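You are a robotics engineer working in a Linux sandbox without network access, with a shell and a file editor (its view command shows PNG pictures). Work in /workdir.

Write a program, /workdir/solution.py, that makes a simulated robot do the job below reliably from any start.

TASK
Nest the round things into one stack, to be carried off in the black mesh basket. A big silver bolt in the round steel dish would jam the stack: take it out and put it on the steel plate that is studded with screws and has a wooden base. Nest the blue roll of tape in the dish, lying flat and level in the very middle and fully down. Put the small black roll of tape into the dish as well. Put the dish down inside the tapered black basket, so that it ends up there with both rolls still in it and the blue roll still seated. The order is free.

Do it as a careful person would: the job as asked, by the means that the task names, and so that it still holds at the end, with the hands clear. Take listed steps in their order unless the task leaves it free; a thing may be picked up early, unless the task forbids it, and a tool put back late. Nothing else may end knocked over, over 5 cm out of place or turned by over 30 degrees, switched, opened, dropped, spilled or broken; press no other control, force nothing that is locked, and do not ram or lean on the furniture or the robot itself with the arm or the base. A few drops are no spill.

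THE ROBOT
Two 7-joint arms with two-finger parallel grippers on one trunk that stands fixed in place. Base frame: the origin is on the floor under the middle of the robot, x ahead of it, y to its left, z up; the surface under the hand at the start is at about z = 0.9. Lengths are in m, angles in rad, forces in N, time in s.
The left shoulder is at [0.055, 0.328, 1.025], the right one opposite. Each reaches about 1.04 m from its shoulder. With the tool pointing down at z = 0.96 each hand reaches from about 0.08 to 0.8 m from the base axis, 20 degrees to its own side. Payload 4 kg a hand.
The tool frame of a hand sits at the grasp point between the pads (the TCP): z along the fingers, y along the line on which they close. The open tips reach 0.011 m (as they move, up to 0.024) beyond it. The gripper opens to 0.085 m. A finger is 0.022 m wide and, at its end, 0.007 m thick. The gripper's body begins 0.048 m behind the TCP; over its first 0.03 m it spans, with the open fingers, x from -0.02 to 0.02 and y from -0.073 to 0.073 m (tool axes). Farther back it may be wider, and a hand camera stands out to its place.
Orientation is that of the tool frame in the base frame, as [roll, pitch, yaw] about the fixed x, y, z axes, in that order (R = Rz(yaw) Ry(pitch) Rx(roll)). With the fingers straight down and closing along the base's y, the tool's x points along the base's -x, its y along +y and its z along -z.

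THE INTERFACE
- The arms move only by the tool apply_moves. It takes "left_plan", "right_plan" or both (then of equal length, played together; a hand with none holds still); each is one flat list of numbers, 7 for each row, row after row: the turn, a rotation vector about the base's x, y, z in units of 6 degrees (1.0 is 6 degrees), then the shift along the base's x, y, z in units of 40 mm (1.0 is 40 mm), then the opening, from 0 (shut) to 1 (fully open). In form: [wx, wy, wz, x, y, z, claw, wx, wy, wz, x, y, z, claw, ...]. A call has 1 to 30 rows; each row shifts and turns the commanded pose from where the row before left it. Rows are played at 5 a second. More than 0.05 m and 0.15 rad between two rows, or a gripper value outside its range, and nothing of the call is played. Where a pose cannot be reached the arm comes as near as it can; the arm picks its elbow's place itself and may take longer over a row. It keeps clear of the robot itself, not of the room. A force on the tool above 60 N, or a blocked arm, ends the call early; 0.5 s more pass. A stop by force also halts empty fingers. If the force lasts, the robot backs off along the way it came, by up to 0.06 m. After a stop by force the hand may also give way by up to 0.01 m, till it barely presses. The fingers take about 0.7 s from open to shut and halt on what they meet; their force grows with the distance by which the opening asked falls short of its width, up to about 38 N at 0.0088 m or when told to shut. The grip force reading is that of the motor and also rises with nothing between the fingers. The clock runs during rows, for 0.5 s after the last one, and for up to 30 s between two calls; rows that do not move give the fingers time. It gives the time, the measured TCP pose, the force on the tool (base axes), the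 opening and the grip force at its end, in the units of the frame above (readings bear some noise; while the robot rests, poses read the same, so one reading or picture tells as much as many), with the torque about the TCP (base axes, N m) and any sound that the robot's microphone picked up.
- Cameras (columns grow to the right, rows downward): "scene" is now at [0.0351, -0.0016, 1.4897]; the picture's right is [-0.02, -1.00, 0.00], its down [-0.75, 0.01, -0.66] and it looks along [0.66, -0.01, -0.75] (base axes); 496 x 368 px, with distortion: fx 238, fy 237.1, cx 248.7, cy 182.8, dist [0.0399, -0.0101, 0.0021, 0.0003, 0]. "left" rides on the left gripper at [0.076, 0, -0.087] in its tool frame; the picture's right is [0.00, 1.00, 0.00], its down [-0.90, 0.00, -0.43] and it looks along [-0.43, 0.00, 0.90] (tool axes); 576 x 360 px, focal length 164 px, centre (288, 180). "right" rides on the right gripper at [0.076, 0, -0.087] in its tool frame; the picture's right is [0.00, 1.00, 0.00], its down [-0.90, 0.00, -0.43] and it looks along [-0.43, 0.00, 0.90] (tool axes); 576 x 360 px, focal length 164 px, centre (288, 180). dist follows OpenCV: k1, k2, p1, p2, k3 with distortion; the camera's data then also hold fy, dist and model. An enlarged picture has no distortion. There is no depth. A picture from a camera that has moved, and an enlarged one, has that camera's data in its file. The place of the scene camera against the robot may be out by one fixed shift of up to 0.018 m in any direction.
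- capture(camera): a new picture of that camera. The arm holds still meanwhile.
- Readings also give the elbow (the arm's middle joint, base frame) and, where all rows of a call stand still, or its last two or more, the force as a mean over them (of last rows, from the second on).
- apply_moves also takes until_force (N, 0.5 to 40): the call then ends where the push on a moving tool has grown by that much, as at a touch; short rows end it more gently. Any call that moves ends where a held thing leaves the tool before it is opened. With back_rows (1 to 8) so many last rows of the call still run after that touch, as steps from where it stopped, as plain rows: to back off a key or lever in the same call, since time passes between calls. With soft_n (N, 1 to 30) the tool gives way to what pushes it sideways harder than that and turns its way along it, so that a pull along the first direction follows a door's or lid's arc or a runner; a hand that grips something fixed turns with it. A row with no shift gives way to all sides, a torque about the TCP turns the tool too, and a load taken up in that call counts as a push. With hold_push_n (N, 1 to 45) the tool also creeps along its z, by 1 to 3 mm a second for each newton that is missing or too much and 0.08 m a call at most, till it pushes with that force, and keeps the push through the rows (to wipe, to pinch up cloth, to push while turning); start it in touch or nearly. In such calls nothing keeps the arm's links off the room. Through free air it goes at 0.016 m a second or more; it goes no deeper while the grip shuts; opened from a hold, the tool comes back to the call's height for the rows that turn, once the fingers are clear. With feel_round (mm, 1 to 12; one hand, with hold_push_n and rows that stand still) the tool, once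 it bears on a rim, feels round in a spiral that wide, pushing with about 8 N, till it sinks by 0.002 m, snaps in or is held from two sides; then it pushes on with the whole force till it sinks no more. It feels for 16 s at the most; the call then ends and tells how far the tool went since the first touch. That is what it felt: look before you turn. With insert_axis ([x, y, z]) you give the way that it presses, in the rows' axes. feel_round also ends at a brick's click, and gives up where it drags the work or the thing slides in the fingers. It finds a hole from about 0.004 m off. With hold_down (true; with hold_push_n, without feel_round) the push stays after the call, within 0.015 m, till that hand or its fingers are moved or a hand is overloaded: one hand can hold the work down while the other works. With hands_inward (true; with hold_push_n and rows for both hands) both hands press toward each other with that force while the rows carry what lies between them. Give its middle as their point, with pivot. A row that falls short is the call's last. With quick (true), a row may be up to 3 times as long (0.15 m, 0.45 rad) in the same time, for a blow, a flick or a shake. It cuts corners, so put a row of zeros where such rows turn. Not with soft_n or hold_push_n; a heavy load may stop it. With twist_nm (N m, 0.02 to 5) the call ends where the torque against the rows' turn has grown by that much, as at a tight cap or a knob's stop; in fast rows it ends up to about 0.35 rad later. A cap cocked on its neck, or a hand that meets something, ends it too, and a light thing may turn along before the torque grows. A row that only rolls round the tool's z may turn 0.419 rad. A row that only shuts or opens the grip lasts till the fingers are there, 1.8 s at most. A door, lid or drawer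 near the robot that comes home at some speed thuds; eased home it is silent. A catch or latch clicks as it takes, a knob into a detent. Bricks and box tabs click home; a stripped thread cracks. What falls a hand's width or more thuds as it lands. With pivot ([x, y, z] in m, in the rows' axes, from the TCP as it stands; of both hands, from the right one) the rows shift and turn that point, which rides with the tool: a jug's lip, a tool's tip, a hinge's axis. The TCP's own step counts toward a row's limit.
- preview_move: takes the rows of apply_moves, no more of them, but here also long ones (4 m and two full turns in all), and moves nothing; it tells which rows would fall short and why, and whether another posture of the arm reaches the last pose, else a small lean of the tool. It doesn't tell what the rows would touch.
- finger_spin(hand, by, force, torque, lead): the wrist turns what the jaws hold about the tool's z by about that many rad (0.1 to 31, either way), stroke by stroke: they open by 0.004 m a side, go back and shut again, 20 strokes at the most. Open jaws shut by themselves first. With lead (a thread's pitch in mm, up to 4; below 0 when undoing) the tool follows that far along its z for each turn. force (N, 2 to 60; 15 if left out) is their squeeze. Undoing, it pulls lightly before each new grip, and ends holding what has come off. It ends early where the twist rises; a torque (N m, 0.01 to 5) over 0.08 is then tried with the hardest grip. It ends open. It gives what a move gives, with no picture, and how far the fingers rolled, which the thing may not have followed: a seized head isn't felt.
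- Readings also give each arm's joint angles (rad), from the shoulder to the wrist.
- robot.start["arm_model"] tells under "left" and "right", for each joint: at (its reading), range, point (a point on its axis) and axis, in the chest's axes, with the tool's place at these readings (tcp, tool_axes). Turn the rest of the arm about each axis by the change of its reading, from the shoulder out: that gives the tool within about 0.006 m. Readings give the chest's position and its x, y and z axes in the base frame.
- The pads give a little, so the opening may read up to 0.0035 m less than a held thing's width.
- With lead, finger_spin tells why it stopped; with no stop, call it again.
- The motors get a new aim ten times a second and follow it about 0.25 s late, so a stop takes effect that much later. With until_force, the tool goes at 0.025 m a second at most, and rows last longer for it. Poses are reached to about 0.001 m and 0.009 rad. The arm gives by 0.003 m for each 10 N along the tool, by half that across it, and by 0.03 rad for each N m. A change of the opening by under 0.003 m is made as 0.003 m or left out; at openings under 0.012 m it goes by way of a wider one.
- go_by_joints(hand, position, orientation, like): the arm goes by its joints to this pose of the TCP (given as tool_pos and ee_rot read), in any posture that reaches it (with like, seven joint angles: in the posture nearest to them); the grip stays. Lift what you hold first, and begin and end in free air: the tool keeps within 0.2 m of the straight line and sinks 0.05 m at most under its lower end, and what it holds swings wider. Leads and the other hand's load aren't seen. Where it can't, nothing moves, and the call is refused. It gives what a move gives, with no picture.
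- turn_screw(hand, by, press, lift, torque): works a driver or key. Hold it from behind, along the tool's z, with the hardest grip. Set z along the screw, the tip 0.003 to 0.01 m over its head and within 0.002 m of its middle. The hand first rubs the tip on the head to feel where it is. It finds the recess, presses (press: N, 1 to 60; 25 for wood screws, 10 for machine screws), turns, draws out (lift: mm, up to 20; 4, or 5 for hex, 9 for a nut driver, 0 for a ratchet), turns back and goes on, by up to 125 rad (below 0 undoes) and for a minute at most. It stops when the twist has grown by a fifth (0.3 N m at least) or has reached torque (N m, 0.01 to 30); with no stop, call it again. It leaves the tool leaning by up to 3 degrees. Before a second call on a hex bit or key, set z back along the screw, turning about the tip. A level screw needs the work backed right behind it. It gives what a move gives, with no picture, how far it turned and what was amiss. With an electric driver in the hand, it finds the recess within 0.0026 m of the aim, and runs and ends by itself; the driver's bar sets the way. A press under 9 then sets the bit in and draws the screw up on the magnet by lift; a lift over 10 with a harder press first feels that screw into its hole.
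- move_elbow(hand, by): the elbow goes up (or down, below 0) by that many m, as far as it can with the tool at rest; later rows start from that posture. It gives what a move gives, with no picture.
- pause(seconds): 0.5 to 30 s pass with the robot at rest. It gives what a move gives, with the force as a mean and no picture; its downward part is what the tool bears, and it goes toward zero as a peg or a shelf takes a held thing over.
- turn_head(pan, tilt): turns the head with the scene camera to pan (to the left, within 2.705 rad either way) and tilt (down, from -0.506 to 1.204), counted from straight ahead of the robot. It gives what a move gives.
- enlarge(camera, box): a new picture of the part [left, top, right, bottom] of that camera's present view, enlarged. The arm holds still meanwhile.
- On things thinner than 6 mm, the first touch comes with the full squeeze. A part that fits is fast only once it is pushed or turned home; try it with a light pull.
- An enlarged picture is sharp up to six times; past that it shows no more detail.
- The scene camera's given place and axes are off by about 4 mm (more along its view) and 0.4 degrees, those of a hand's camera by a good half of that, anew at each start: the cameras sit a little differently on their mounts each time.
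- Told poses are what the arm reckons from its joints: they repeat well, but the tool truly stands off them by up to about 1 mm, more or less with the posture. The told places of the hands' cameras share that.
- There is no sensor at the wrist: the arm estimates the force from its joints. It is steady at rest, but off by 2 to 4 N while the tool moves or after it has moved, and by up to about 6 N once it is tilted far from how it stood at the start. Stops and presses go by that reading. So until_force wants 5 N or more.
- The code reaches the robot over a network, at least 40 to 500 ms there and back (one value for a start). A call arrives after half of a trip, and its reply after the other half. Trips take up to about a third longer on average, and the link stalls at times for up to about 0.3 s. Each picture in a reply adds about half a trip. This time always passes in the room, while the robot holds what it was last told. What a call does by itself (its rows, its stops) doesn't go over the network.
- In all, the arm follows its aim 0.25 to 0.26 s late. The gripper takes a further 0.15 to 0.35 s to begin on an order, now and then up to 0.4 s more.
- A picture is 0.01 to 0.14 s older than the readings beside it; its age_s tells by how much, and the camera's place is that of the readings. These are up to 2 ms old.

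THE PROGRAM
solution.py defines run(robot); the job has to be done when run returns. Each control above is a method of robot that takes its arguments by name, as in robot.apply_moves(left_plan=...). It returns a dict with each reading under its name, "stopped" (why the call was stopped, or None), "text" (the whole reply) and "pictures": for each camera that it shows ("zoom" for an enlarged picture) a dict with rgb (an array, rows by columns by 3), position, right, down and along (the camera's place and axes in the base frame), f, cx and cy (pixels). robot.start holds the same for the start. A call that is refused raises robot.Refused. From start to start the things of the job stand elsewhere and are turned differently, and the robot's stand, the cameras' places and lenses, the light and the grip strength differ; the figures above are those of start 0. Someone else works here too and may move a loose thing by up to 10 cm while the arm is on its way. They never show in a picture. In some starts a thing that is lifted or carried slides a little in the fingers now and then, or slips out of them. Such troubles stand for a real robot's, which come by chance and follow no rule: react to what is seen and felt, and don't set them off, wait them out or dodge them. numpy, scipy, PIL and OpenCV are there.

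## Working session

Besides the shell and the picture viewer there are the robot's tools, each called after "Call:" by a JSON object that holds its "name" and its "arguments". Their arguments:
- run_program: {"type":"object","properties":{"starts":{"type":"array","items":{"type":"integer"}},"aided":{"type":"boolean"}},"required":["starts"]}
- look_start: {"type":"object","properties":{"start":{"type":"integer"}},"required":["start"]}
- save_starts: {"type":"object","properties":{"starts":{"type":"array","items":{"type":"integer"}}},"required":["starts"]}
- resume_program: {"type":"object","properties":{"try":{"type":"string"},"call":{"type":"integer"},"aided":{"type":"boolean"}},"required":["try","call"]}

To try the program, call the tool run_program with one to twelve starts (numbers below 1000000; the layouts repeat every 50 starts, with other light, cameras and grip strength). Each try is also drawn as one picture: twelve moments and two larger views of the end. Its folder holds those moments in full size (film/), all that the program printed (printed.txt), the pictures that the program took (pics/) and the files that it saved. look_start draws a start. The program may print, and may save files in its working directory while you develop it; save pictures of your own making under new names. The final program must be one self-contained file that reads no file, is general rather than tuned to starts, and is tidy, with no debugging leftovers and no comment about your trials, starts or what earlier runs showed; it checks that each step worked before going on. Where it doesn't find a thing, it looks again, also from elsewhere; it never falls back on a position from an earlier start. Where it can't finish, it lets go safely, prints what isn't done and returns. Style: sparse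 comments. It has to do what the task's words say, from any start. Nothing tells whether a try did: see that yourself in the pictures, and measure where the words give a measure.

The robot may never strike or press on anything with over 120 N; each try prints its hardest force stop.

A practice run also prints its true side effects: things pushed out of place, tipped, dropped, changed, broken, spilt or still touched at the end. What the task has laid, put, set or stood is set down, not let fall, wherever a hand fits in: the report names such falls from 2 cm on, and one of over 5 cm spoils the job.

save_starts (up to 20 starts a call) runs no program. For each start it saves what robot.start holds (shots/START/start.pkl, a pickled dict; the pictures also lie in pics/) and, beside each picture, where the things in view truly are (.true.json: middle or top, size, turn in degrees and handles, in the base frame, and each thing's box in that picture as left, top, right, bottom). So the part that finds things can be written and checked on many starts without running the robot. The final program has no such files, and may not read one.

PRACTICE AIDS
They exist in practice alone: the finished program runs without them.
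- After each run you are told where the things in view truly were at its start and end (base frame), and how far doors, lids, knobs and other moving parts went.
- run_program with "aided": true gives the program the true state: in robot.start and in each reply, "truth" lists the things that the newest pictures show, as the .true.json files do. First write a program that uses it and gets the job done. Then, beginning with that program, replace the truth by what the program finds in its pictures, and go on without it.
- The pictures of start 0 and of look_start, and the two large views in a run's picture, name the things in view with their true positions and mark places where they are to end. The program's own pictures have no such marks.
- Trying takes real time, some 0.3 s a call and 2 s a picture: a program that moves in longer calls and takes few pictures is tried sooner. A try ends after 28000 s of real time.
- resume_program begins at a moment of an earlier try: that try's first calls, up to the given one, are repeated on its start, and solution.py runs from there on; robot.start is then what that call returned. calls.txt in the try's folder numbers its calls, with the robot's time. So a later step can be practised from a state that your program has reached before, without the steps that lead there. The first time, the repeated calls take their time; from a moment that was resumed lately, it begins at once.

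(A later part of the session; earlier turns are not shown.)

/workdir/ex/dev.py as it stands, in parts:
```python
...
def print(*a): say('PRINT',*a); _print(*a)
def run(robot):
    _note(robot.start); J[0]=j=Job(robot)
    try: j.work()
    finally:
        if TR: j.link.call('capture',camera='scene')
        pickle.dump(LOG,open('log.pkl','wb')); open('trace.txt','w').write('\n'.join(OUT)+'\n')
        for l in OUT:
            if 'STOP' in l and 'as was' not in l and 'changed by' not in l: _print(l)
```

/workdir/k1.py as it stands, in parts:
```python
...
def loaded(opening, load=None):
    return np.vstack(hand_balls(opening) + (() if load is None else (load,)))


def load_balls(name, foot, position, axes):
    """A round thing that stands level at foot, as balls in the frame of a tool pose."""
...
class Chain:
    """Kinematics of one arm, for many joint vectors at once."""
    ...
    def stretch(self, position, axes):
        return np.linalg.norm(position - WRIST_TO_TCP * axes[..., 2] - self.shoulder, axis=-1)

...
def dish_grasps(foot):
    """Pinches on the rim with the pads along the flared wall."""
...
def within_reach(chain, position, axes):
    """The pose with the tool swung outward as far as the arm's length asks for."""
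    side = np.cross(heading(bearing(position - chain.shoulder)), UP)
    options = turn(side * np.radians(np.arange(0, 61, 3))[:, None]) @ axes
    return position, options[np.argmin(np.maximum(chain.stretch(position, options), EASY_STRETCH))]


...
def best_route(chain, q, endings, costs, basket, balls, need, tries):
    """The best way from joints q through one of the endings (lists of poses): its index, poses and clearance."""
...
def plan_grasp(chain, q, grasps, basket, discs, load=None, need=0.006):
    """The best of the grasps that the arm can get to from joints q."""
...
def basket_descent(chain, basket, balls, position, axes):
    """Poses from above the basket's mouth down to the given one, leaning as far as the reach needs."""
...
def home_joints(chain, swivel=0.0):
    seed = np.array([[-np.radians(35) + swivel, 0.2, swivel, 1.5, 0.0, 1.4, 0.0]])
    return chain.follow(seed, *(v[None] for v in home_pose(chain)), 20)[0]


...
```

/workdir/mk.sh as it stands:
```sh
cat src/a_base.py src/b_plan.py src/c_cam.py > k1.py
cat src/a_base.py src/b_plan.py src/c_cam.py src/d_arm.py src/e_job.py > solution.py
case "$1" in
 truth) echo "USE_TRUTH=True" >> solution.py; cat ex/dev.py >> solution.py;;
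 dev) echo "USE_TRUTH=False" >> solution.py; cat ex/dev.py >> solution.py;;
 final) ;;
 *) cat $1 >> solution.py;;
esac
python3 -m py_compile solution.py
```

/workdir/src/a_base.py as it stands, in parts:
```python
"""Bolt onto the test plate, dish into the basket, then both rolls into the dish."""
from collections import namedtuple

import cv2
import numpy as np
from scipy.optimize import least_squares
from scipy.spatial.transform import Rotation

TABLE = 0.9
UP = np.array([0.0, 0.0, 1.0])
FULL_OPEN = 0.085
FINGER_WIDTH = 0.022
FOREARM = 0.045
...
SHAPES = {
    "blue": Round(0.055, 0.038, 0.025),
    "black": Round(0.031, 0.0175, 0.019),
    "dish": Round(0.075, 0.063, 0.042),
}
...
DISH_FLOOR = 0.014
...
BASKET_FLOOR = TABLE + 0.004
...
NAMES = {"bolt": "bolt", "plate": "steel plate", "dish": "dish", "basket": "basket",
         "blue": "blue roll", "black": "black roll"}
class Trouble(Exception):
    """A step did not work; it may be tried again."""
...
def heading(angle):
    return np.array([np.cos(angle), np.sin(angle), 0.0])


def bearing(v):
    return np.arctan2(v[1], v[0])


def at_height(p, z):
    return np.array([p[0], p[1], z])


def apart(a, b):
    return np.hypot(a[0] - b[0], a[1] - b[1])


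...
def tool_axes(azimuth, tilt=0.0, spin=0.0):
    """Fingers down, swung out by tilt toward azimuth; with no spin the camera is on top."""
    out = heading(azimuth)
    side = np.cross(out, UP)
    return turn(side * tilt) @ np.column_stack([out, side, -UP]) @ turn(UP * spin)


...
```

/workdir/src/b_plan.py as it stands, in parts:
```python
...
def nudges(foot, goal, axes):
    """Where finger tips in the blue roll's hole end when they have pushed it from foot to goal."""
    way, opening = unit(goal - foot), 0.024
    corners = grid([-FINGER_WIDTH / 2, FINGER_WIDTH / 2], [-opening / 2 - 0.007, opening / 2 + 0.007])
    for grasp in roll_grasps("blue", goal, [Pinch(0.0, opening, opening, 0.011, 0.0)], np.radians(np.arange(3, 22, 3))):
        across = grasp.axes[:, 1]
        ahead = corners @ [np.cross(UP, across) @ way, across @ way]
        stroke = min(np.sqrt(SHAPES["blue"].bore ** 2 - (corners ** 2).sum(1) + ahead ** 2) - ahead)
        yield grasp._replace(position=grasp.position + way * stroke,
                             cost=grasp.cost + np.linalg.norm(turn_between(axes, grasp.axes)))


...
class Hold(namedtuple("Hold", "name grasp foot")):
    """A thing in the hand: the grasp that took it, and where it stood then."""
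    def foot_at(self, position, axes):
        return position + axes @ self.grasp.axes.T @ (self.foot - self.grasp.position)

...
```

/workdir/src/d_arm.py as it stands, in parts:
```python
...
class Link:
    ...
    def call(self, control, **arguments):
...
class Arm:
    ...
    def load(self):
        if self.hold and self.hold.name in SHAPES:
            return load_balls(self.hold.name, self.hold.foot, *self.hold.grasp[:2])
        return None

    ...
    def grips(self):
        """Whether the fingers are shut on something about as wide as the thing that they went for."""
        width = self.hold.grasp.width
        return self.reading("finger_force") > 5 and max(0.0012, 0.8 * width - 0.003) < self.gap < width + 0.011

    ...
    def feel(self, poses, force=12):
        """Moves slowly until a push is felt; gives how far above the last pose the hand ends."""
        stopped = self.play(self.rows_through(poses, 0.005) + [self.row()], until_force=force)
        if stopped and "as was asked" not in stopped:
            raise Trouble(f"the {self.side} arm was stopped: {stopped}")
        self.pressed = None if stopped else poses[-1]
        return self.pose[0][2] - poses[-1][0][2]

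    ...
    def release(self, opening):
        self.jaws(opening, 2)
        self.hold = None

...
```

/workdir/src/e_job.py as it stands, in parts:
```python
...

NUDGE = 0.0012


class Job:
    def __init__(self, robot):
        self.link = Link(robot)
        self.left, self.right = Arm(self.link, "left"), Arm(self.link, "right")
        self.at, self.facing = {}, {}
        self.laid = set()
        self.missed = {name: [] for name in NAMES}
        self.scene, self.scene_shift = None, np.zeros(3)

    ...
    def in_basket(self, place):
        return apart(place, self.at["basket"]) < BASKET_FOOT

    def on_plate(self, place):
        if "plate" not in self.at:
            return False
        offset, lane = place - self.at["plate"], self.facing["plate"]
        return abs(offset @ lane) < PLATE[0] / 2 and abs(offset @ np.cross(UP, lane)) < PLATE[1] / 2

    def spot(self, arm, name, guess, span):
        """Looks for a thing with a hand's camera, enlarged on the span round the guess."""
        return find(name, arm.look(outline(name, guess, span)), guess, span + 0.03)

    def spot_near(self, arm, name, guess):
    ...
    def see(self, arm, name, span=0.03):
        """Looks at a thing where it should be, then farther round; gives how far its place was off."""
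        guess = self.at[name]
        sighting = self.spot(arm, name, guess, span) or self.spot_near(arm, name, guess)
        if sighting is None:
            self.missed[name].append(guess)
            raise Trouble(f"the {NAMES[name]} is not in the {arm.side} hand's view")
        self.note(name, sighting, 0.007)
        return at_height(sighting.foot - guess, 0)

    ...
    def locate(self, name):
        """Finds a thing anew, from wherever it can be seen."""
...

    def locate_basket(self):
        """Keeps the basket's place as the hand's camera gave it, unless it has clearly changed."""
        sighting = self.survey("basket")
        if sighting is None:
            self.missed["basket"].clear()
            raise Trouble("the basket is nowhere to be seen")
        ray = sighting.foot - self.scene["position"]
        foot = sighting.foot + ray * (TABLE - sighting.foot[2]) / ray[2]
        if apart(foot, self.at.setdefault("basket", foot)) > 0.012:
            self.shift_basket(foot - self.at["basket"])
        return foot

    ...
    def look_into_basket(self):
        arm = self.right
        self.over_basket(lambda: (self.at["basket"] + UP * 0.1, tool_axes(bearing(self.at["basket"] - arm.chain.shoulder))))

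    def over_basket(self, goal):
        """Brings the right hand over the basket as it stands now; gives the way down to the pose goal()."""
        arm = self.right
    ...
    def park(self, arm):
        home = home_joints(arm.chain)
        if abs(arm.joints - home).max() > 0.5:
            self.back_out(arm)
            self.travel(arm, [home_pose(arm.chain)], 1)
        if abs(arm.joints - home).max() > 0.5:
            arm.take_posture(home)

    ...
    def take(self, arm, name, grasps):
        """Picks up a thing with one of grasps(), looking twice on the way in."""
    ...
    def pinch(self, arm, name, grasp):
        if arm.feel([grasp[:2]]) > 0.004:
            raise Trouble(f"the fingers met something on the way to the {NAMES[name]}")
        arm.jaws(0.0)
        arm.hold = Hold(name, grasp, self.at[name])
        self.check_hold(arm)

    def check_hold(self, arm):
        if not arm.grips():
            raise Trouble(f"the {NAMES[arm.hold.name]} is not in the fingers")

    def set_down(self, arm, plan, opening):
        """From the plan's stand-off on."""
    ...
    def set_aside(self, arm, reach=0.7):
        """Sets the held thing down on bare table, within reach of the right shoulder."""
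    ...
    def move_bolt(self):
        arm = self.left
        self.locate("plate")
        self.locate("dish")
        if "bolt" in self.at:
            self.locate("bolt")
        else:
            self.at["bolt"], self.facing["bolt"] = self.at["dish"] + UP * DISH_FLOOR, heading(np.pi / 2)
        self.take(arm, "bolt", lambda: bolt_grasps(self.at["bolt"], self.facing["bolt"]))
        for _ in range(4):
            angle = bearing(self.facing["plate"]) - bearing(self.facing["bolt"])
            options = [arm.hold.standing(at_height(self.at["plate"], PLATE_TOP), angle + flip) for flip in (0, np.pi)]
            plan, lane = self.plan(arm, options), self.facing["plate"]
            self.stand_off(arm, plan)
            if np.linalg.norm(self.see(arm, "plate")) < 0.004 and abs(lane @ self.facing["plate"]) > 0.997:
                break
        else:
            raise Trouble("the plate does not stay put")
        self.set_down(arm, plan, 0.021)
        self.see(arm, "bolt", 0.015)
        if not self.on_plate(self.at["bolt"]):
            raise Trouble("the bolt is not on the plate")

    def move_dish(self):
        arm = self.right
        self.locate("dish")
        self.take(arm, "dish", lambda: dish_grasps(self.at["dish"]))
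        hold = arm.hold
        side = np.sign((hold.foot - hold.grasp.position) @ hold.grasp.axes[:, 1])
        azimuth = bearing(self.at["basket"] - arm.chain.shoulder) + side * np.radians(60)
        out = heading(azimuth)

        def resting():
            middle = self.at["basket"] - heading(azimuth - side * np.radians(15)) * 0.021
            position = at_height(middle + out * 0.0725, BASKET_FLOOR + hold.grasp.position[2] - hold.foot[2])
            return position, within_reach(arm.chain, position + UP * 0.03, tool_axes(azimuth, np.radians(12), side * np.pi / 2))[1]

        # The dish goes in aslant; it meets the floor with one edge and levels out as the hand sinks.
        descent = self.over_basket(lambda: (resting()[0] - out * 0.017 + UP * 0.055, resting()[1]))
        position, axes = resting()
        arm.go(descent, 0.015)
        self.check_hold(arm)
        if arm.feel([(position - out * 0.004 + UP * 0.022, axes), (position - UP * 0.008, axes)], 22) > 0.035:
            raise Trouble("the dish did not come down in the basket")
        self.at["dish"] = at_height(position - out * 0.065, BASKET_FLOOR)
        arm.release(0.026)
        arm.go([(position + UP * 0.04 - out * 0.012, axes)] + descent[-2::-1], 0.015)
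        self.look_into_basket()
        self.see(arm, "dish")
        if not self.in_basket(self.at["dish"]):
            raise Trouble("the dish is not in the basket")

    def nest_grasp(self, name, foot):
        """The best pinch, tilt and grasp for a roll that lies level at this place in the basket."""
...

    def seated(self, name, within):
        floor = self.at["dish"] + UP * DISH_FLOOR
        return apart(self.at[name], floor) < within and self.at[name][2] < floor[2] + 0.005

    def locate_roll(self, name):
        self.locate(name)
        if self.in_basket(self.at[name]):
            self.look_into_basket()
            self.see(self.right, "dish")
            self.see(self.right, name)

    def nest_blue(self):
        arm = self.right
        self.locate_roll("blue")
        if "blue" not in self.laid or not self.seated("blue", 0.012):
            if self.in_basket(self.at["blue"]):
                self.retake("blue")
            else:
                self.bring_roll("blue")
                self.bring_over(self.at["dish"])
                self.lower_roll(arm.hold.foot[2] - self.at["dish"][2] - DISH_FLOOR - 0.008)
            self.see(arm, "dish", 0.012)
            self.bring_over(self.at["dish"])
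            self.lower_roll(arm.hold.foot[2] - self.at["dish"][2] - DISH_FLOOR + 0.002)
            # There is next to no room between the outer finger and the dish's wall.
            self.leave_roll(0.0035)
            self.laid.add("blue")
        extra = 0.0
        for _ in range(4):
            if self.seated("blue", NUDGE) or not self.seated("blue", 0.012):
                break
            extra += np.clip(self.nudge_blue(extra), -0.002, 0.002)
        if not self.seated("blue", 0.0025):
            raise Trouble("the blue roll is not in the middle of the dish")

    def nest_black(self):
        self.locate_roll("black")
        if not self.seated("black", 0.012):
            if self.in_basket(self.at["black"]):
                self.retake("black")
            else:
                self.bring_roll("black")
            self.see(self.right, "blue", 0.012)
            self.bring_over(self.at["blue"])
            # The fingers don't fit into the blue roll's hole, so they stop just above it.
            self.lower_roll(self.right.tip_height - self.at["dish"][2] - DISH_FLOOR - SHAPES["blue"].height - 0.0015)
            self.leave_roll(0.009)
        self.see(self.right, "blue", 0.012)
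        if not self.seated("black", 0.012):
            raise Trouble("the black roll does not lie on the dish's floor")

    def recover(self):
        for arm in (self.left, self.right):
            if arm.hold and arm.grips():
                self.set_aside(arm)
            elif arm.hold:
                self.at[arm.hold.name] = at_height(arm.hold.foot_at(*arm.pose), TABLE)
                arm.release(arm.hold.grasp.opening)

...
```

```bash
cd /workdir; python3 - <<'EOF'
import re
p='src/e_job.py'; s=open(p).read()
def rep(a,b):
    global s
    assert s.count(a)==1,(s.count(a),a)
    s=s.replace(a,b)
rep("NUDGE = 0.0012\n","CENTRED, WITHIN_DISH = 0.0012, 0.012\nATTEMPTS = 8\n")
rep('''        arm.hold = Hold(name, grasp, self.at[name])
        self.check_hold(arm)
''','''        arm.hold = Hold(name, grasp, self.at[name])
        self.laid.discard(name)
        if not arm.grips():
            arm.release(grasp.opening)
            raise Trouble(f"the fingers missed the {NAMES[name]}")
''')
rep('''        if "bolt" in self.at:
            self.locate("bolt")
        else:
            self.at["bolt"], self.facing["bolt"] = self.at["dish"] + UP * DISH_FLOOR, heading(np.pi / 2)
''','''        if "bolt" in self.at:
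            self.locate("bolt")
        else:
            self.at["bolt"], self.facing["bolt"] = self.at["dish"] + UP * DISH_FLOOR, heading(np.pi / 2)
        if "bolt" in self.laid and self.on_plate(self.at["bolt"]):
            return
''')
rep('''        self.set_down(arm, plan, 0.021)
''','''        self.set_down(arm, plan, 0.021)
        self.laid.add("bolt")
''')
rep('''        arm = self.right
        self.locate("dish")
        self.take(arm, "dish"''','''        arm = self.right
        self.locate_closely("dish")
        if self.in_basket(self.at["dish"]):
            return
        self.take(arm, "dish"''')
rep('''    def locate_roll(self, name):
        self.locate(name)
        if self.in_basket(self.at[name]):
            self.look_into_basket()
            self.see(self.right, "dish")
            self.see(self.right, name)

''','')
rep('''    def locate_basket(self):''','''    def locate_closely(self, name):
        self.locate(name)
        if self.in_basket(self.at[name]):
            self.look_into_basket()
            for thing in dict.fromkeys(["dish", name]):
                self.see(self.right, thing)

    def locate_basket(self):''')
s=s.replace("self.locate_roll(","self.locate_closely(")
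rep('''    def seated(self, name, within):
        floor = self.at["dish"] + UP * DISH_FLOOR
        return apart(self.at[name], floor) < within and self.at[name][2] < floor[2] + 0.005
''','''    def seated(self, name, within=WITHIN_DISH):
        if name not in self.at:
            return False
        floor = self.at["dish"] + UP * DISH_FLOOR
        return apart(self.at[name], floor) < within and self.at[name][2] < floor[2] + 0.005
''')
s=s.replace('self.seated("blue", 0.012)','self.seated("blue")').replace('self.seated("black", 0.012)','self.seated("black")').replace("NUDGE","CENTRED")
rep('''        if not self.seated("blue", 0.0025):''','''        if not self.seated("blue", 2 * CENTRED):''')
i=s.index("    def recover(self):")
s=s[:i]+'''    def check_bolt(self):
        self.move_bolt()

    # The whole

    def recover(self):
        """Empties the hands after a step that went wrong."""
        for arm in (self.left, self.right):
            if arm.hold:
                self.link.call("pause", seconds=1)
                if arm.gap > EMPTY:
                    self.set_aside(arm)
                else:
                    self.at[arm.hold.name] = at_height(arm.hold.foot_at(*arm.pose), TABLE)
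                    arm.release(arm.hold.grasp.width + 0.012)

    def insist(self, step):
        for _ in range(ATTEMPTS):
            try:
                self.recover()
                step()
                return True
            except Trouble as trouble:
                print(f"Setback: {trouble}")
        return False

    def stand_back(self):
        for arm in (self.left, self.right):
            if arm.hold:
                position, axes = arm.pose
                arm.feel([(at_height(position, min(position[2], TABLE + 0.02)), axes)], 9)
                arm.release(min(arm.gap + 0.02, FULL_OPEN))
            if "basket" in self.at:
                self.park(arm)

    def lacks(self):
        known = self.at.get
        goals = {"the bolt is not on the steel plate": "bolt" in self.at and self.on_plate(self.at["bolt"]),
                 "the dish is not in the basket": "dish" in self.at and self.in_basket(self.at["dish"]),
                 "the blue roll is not seated in the middle of the dish": self.seated("blue", 2 * CENTRED),
                 "the black roll is not in the dish": self.seated("black")}
        return [words for words, met in goals.items() if not met]

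    def work(self):
        if not self.insist(self.get_ready):
            return
        self.insist(self.move_bolt)
        if "bolt" not in self.at or self.seated("bolt", SHAPES["dish"].radius) or not self.insist(self.move_dish):
            return
        self.insist(self.nest_blue)
        if self.seated("blue") and self.insist(self.nest_black):
            self.insist(self.move_bolt)


def run(robot):
    job = Job(robot)
    job.work()
    for step in (job.recover, job.stand_back):
        try:
            step()
        except Trouble as trouble:
            print(f"Setback: {trouble}")
    for words in job.lacks():
        print(f"Not done: {words}")
'''
s=s.replace('''    def check_bolt(self):
        self.move_bolt()

''','').replace("        known = self.at.get\n","")
open(p,'w').write(s)

p='src/b_plan.py'; s=open(p).read()
rep('''        yield grasp._replace(position=grasp.position + way * stroke,''','''        yield grasp._replace(position=grasp.position + way * (stroke - 0.003),''')
open(p,'w').write(s)
p='src/a_base.py'; s=open(p).read()
rep("from scipy.optimize import least_squares\n","")
rep("FULL_OPEN = 0.085\n","EMPTY, FULL_OPEN = 0.0012, 0.085\n")
open(p,'w').write(s)
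p='src/d_arm.py'; s=open(p).read()
rep("max(0.0012, 0.8","max(EMPTY, 0.8")
open(p,'w').write(s)
EOF
grep -n "def move_bolt" -A32 src/e_job.py; cat t_plan2.py | head -40
```

```text
303:    def move_bolt(self):
304-        arm = self.left
305-        self.locate("plate")
306-        self.locate("dish")
307-        if "bolt" in self.at:
308-            self.locate("bolt")
309-        else:
310-            self.at["bolt"], self.facing["bolt"] = self.at["dish"] + UP * DISH_FLOOR, heading(np.pi / 2)
311-        if "bolt" in self.laid and self.on_plate(self.at["bolt"]):
312-            return
313-        self.take(arm, "bolt", lambda: bolt_grasps(self.at["bolt"], self.facing["bolt"]))
314-        for _ in range(4):
315-            angle = bearing(self.facing["plate"]) - bearing(self.facing["bolt"])
316-            options = [arm.hold.standing(at_height(self.at["plate"], PLATE_TOP), angle + flip) for flip in (0, np.pi)]
317-            plan, lane = self.plan(arm, options), self.facing["plate"]
318-            self.stand_off(arm, plan)
319-            if np.linalg.norm(self.see(arm, "plate")) < 0.004 and abs(lane @ self.facing["plate"]) > 0.997:
320-                break
321-        else:
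322-            raise Trouble("the plate does not stay put")
323-        self.set_down(arm, plan, 0.021)
324-        self.laid.add("bolt")
325-        self.see(arm, "bolt", 0.015)
326-        if not self.on_plate(self.at["bolt"]):
327-            raise Trouble("the bolt is not on the plate")
328-
329-    def move_dish(self):
330-        arm = self.right
331-        self.locate_closely("dish")
332-        if self.in_basket(self.at["dish"]):
333-            return
334-        self.take(arm, "dish", lambda: dish_grasps(self.at["dish"]))
335-        hold = arm.hold
from k1 import *
import k1
import pickle,time,sys
from tab import load,S
np.set_printoptions(precision=3,suppress=True,linewidth=160)
st=pickle.load(open('shots/0/start.pkl','rb'))
C={h:Chain(st,h) for h in('left','right')}
for s in (15,19,27,16,12):
    T=load(s); g=lambda n:at_height(T[n]['centre'],TABLE)
    bk=g('waste paper basket')
    G=list(roll_grasps('black',g('insulating tape')))
    for h in C:
      for sw in(0,-1):
            H=home_joints(C[h],sw)
            t=time.time(); r=plan_grasp(C[h],H,G,bk,[],need=0.004)
            if r:
                gr,route,price=r; gap,q=C[h].rehearse(H,[route],bk,loaded(gr.opening))
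                z=gr.axes[:,2]
                print(s,sw,f'{h[0]} az{np.degrees(bearing(z)):4.0f} t{np.degrees(np.arccos(-z[2])):3.0f} o{gr.opening*1000:.0f} p{price:5.2f}',gap[0],f'{time.time()-t:.1f}s')
sys.exit()
for bk in([.616,-.32,.9],[.68,-.15,.9]):
  bk=np.array(bk); u=heading(bearing(bk-c.shoulder))
  f=np.array([.6,.1,.9]); g=[g for g in dish_grasps(f)][1]
  ld=load_balls('dish',f,g.position,g.axes); b=loaded(.005,ld)
  for tilt,spin,pos,b in((np.radians(12),-np.pi/2,bk+u*.05+UP*.11,b),(0,0,bk+UP*.08,loaded(.07,load_balls('blue',f,f+UP*.025,tool_axes(0))))):
    P=basket_descent(c,bk,b,pos,tilt,spin)
    for p,a in P: print((p-bk),f'{np.degrees(np.arccos(-a[2,2])):.0f} gap {basket_gap(place_balls(b,p,a),b[:,3],bk):.3f} st {c.stretch(p,a):.3f} bend {c.wrist_bend(p,a):.2f}')
    print()
```

```bash
cd /workdir; python3 - <<'EOF'
p='src/e_job.py'; s=open(p).read()
def rep(a,b):
    global s
    assert s.count(a)==1,(s.count(a),a)
    s=s.replace(a,b)
rep('''        sighting = self.spot(arm, name, guess, span) or self.spot_near(arm, name, guess)
''','''        sighting = self.spot(arm, name, guess, span)
        if sighting is None and name != "bolt":
            sighting = self.spot_near(arm, name, guess)
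''')
rep('''        self.locate("plate")
        self.locate("dish")
''','''        self.locate("plate")
        if "dish" not in self.laid:
            self.locate("dish")
''')
rep('''        self.set_down(arm, plan, 0.021)
        self.laid.add("bolt")
''','''        self.set_down(arm, plan, 0.021)
        self.laid.add("bolt")
''')
rep('''            raise Trouble("the dish is not in the basket")
''','''            raise Trouble("the dish is not in the basket")
        self.laid.add("dish")
''')
i=s.index("    def recover(self):")
s=s[:i]+'''    def empty_hand(self, arm):
        if arm.hold:
            self.link.call("pause", seconds=1)
            if arm.gap > EMPTY:
                return self.set_aside(arm)
            self.at[arm.hold.name] = at_height(arm.hold.foot_at(*arm.pose), TABLE)
            arm.release(arm.hold.grasp.width + 0.012)

    def let_go(self, arm):
        """Lowers what is still held until it bears on something."""
        if arm.hold:
            position, axes = arm.pose
            arm.feel([(at_height(position, min(position[2], TABLE + 0.02)), axes)], 9)
            arm.release(min(arm.gap + 0.02, FULL_OPEN))

    def insist(self, step):
        for _ in range(ATTEMPTS):
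            try:
                for arm in self.arms:
                    self.empty_hand(arm)
                step()
                return True
            except Trouble as trouble:
                print(f"Setback: {trouble}")
        return False

    def work(self):
        if not self.insist(self.get_ready):
            return
        self.insist(self.move_bolt)
        if "bolt" not in self.at or self.seated("bolt", SHAPES["dish"].radius) or not self.insist(self.move_dish):
            return
        self.insist(self.nest_blue)
        if self.seated("blue") and self.insist(self.nest_black):
            self.insist(self.move_bolt)

    def stand_back(self):
        for action, arm in product((self.empty_hand, self.let_go, self.park), self.arms):
            try:
                if "basket" in self.at:
                    action(arm)
            except Trouble as trouble:
                print(f"Setback: {trouble}")

    def lacks(self):
        goals = {"the bolt is not on the steel plate": "bolt" in self.at and self.on_plate(self.at["bolt"]),
                 "the dish is not in the basket": "dish" in self.at and self.in_basket(self.at["dish"]),
                 "the blue roll is not seated in the middle of the dish": self.seated("blue", 2 * CENTRED),
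                 "the black roll is not in the dish": self.seated("black")}
        return [words for words, met in goals.items() if not met]

    def do(self):
        self.work()
        self.stand_back()
        print("\\n".join(f"Not done: {words}" for words in self.lacks()) or "Done.")


def run(robot):
    Job(robot).do()
'''
rep('''        self.left, self.right = Arm(self.link, "left"), Arm(self.link, "right")''','''        self.left, self.right = self.arms = Arm(self.link, "left"), Arm(self.link, "right")''')
s=s.replace("for arm in (self.left, self.right)","for arm in self.arms")
open(p,'w').write(s)
p='src/a_base.py'; s=open(p).read()
rep("from collections import namedtuple\n","from collections import namedtuple\nfrom itertools import product\n")
open(p,'w').write(s)
p='ex/dev.py'; s=open(p).read()
rep("try: j.work()","try: j.do()")
open(p,'w').write(s)
EOF
sh mk.sh dev
cat > t_map.py <<'EOF'
from k1 import *
import pickle,sys
src=open('src/e_job.py').read(); exec(src)
st=pickle.load(open('shots/0/start.pkl','rb'))
class A: pass
j=Job.__new__(Job); j.right=A(); c=j.right.chain=Chain(st,'right'); H=home_joints(c)
for bx,by in [(.55,-.2),(.52,-.3),(.62,-.42),(.62,0),(.7,-.2),(.73,-.2),(.75,-.2),(.77,-.2),(.79,-.2),(.73,-.05),(.77,-.1)]:
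    bk=np.array([bx,by,TABLE]); j.at={'basket':bk}
    out=[f'{bx} {by} d{apart(bk,c.shoulder):.3f}']
    def chk(balls,pos,ax):
        P=basket_descent(c,bk,balls,pos,ax)
        r=None
        for tries,need in((8,.006),(60,.003),(60,-.01)):
            r=best_route(c,H,[P],[0],bk,balls,need,tries)
            if r: break
        return f"{r[2]*1e3:5.1f}" if r else ' none', f"st{max(c.stretch(*p) for p in P):.3f}"
    out+=['look',*chk(loaded(.085),bk+UP*.1,tool_axes(bearing(bk-c.shoulder)))]
    f=np.array([.65,.1,.9]); pl=plan_grasp(c,H,list(dish_grasps(f)),np.array([.65,-.25,.9]),[])
    hold=Hold('dish',pl.grasp,f); side=np.sign((f-pl.grasp.position)@pl.grasp.axes[:,1])
    az=bearing(bk-c.shoulder)+side*np.radians(60); o=heading(az)
    mid=bk-heading(az-side*np.radians(15))*.021
    pos=at_height(mid+o*.0725,BASKET_FLOOR+pl.grasp.position[2]-.9); ax=within_reach(c,pos+UP*.03,tool_axes(az,np.radians(12),side*np.pi/2))[1]
    out+=['dish',*chk(loaded(.005,load_balls('dish',f,*pl.grasp[:2])),pos-o*.017+UP*.055,ax)]
    j.at['dish']=at_height(pos-o*.065,BASKET_FLOOR)
    for n in('blue','black'):
        try:
            ft=j.at['dish']+UP*DISH_FLOOR
            p,t,g=j.nest_grasp(n,ft); out+=[n,f't{np.degrees(t):.0f}',*chk(loaded(g.width,load_balls(n,ft,*g[:2])),g.position+UP*.04,g.axes)]
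        except Trouble: out+=[n,'noroom']
    print(*out,flush=True)
EOF
python3 t_map.py
```

```text
0.55 -0.2 d0.511 look  14.6 st0.691 dish  11.1 st0.699 blue t3  15.3 st0.697 black t3  33.1 st0.692
0.52 -0.3 d0.466 look  14.6 st0.678 dish  11.1 st0.700 blue t3  15.4 st0.686 black t3  33.1 st0.675
0.62 -0.42 d0.573 look  14.6 st0.700 dish  11.1 st0.698 blue t3  15.3 st0.700 black t3  32.5 st0.698
0.62 0 d0.653 look  14.6 st0.713 dish  11.1 st0.700 blue t3  13.3 st0.705 black t3  31.5 st0.700
0.7 -0.2 d0.658 look  14.6 st0.717 dish  11.1 st0.699 blue t3  12.1 st0.704 black t3  27.9 st0.700
0.73 -0.2 d0.687 look  none st0.744 dish  16.6 st0.700 blue t9  10.3 st0.705 black t6  25.6 st0.700
0.75 -0.2 d0.707 look  none st0.762 dish  17.1 st0.700 blue t12   8.0 st0.703 black t6  23.5 st0.715
0.77 -0.2 d0.727 look  none st0.780 dish  16.7 st0.699 blue t12   4.4 st0.705 black t9  24.8 st0.717
0.79 -0.2 d0.746 look  none st0.799 dish   8.2 st0.699 blue t12   2.5 st0.717 black t12  15.3 st0.721
0.73 -0.05 d0.730 look  none st0.784 dish  16.0 st0.699 blue t12   3.5 st0.705 black t9  24.7 st0.721
0.77 -0.1 d0.751 look  none st0.803 dish   8.2 st0.700 blue t12   2.4 st0.721 black t12  11.7 st0.725
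```

```bash
cd /workdir; python3 - <<'EOF'
p='src/e_job.py'; s=open(p).read()
def rep(a,b):
    global s
    assert s.count(a)==1,(s.count(a),a)
    s=s.replace(a,b)
rep('''        arm = self.right
        self.over_basket(lambda: (self.at["basket"] + UP * 0.1, tool_axes(bearing(self.at["basket"] - arm.chain.shoulder))))
''','''        def inside():
            chain, basket = self.right.chain, self.at["basket"]
            return within_reach(chain, basket + UP * 0.1, tool_axes(bearing(basket - chain.shoulder)))

        self.over_basket(inside)
''')
open(p,'w').write(s)
EOF
sed -i "s/chk(loaded(.085),bk+UP\*.1,tool_axes(bearing(bk-c.shoulder)))/chk(loaded(.085),*within_reach(c,bk+UP*.1,tool_axes(bearing(bk-c.shoulder))))/" t_map.py; sh mk.sh dev; python3 t_map.py | cut -c1-50
```

```text
0.55 -0.2 d0.511 look  14.6 st0.691 dish  11.1 st0
0.52 -0.3 d0.466 look  14.6 st0.678 dish  11.1 st0
0.62 -0.42 d0.573 look  14.6 st0.700 dish  11.1 st
0.62 0 d0.653 look  19.9 st0.699 dish  11.1 st0.70
0.7 -0.2 d0.658 look  25.4 st0.700 dish  11.1 st0.
0.73 -0.2 d0.687 look  28.5 st0.699 dish  16.6 st0
0.75 -0.2 d0.707 look  27.5 st0.700 dish  17.1 st0
0.77 -0.2 d0.727 look  20.8 st0.699 dish  16.7 st0
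0.79 -0.2 d0.746 look   9.1 st0.700 dish   8.2 st0
0.73 -0.05 d0.730 look  20.4 st0.698 dish  16.0 st
0.77 -0.1 d0.751 look   9.1 st0.700 dish   8.2 st0
```

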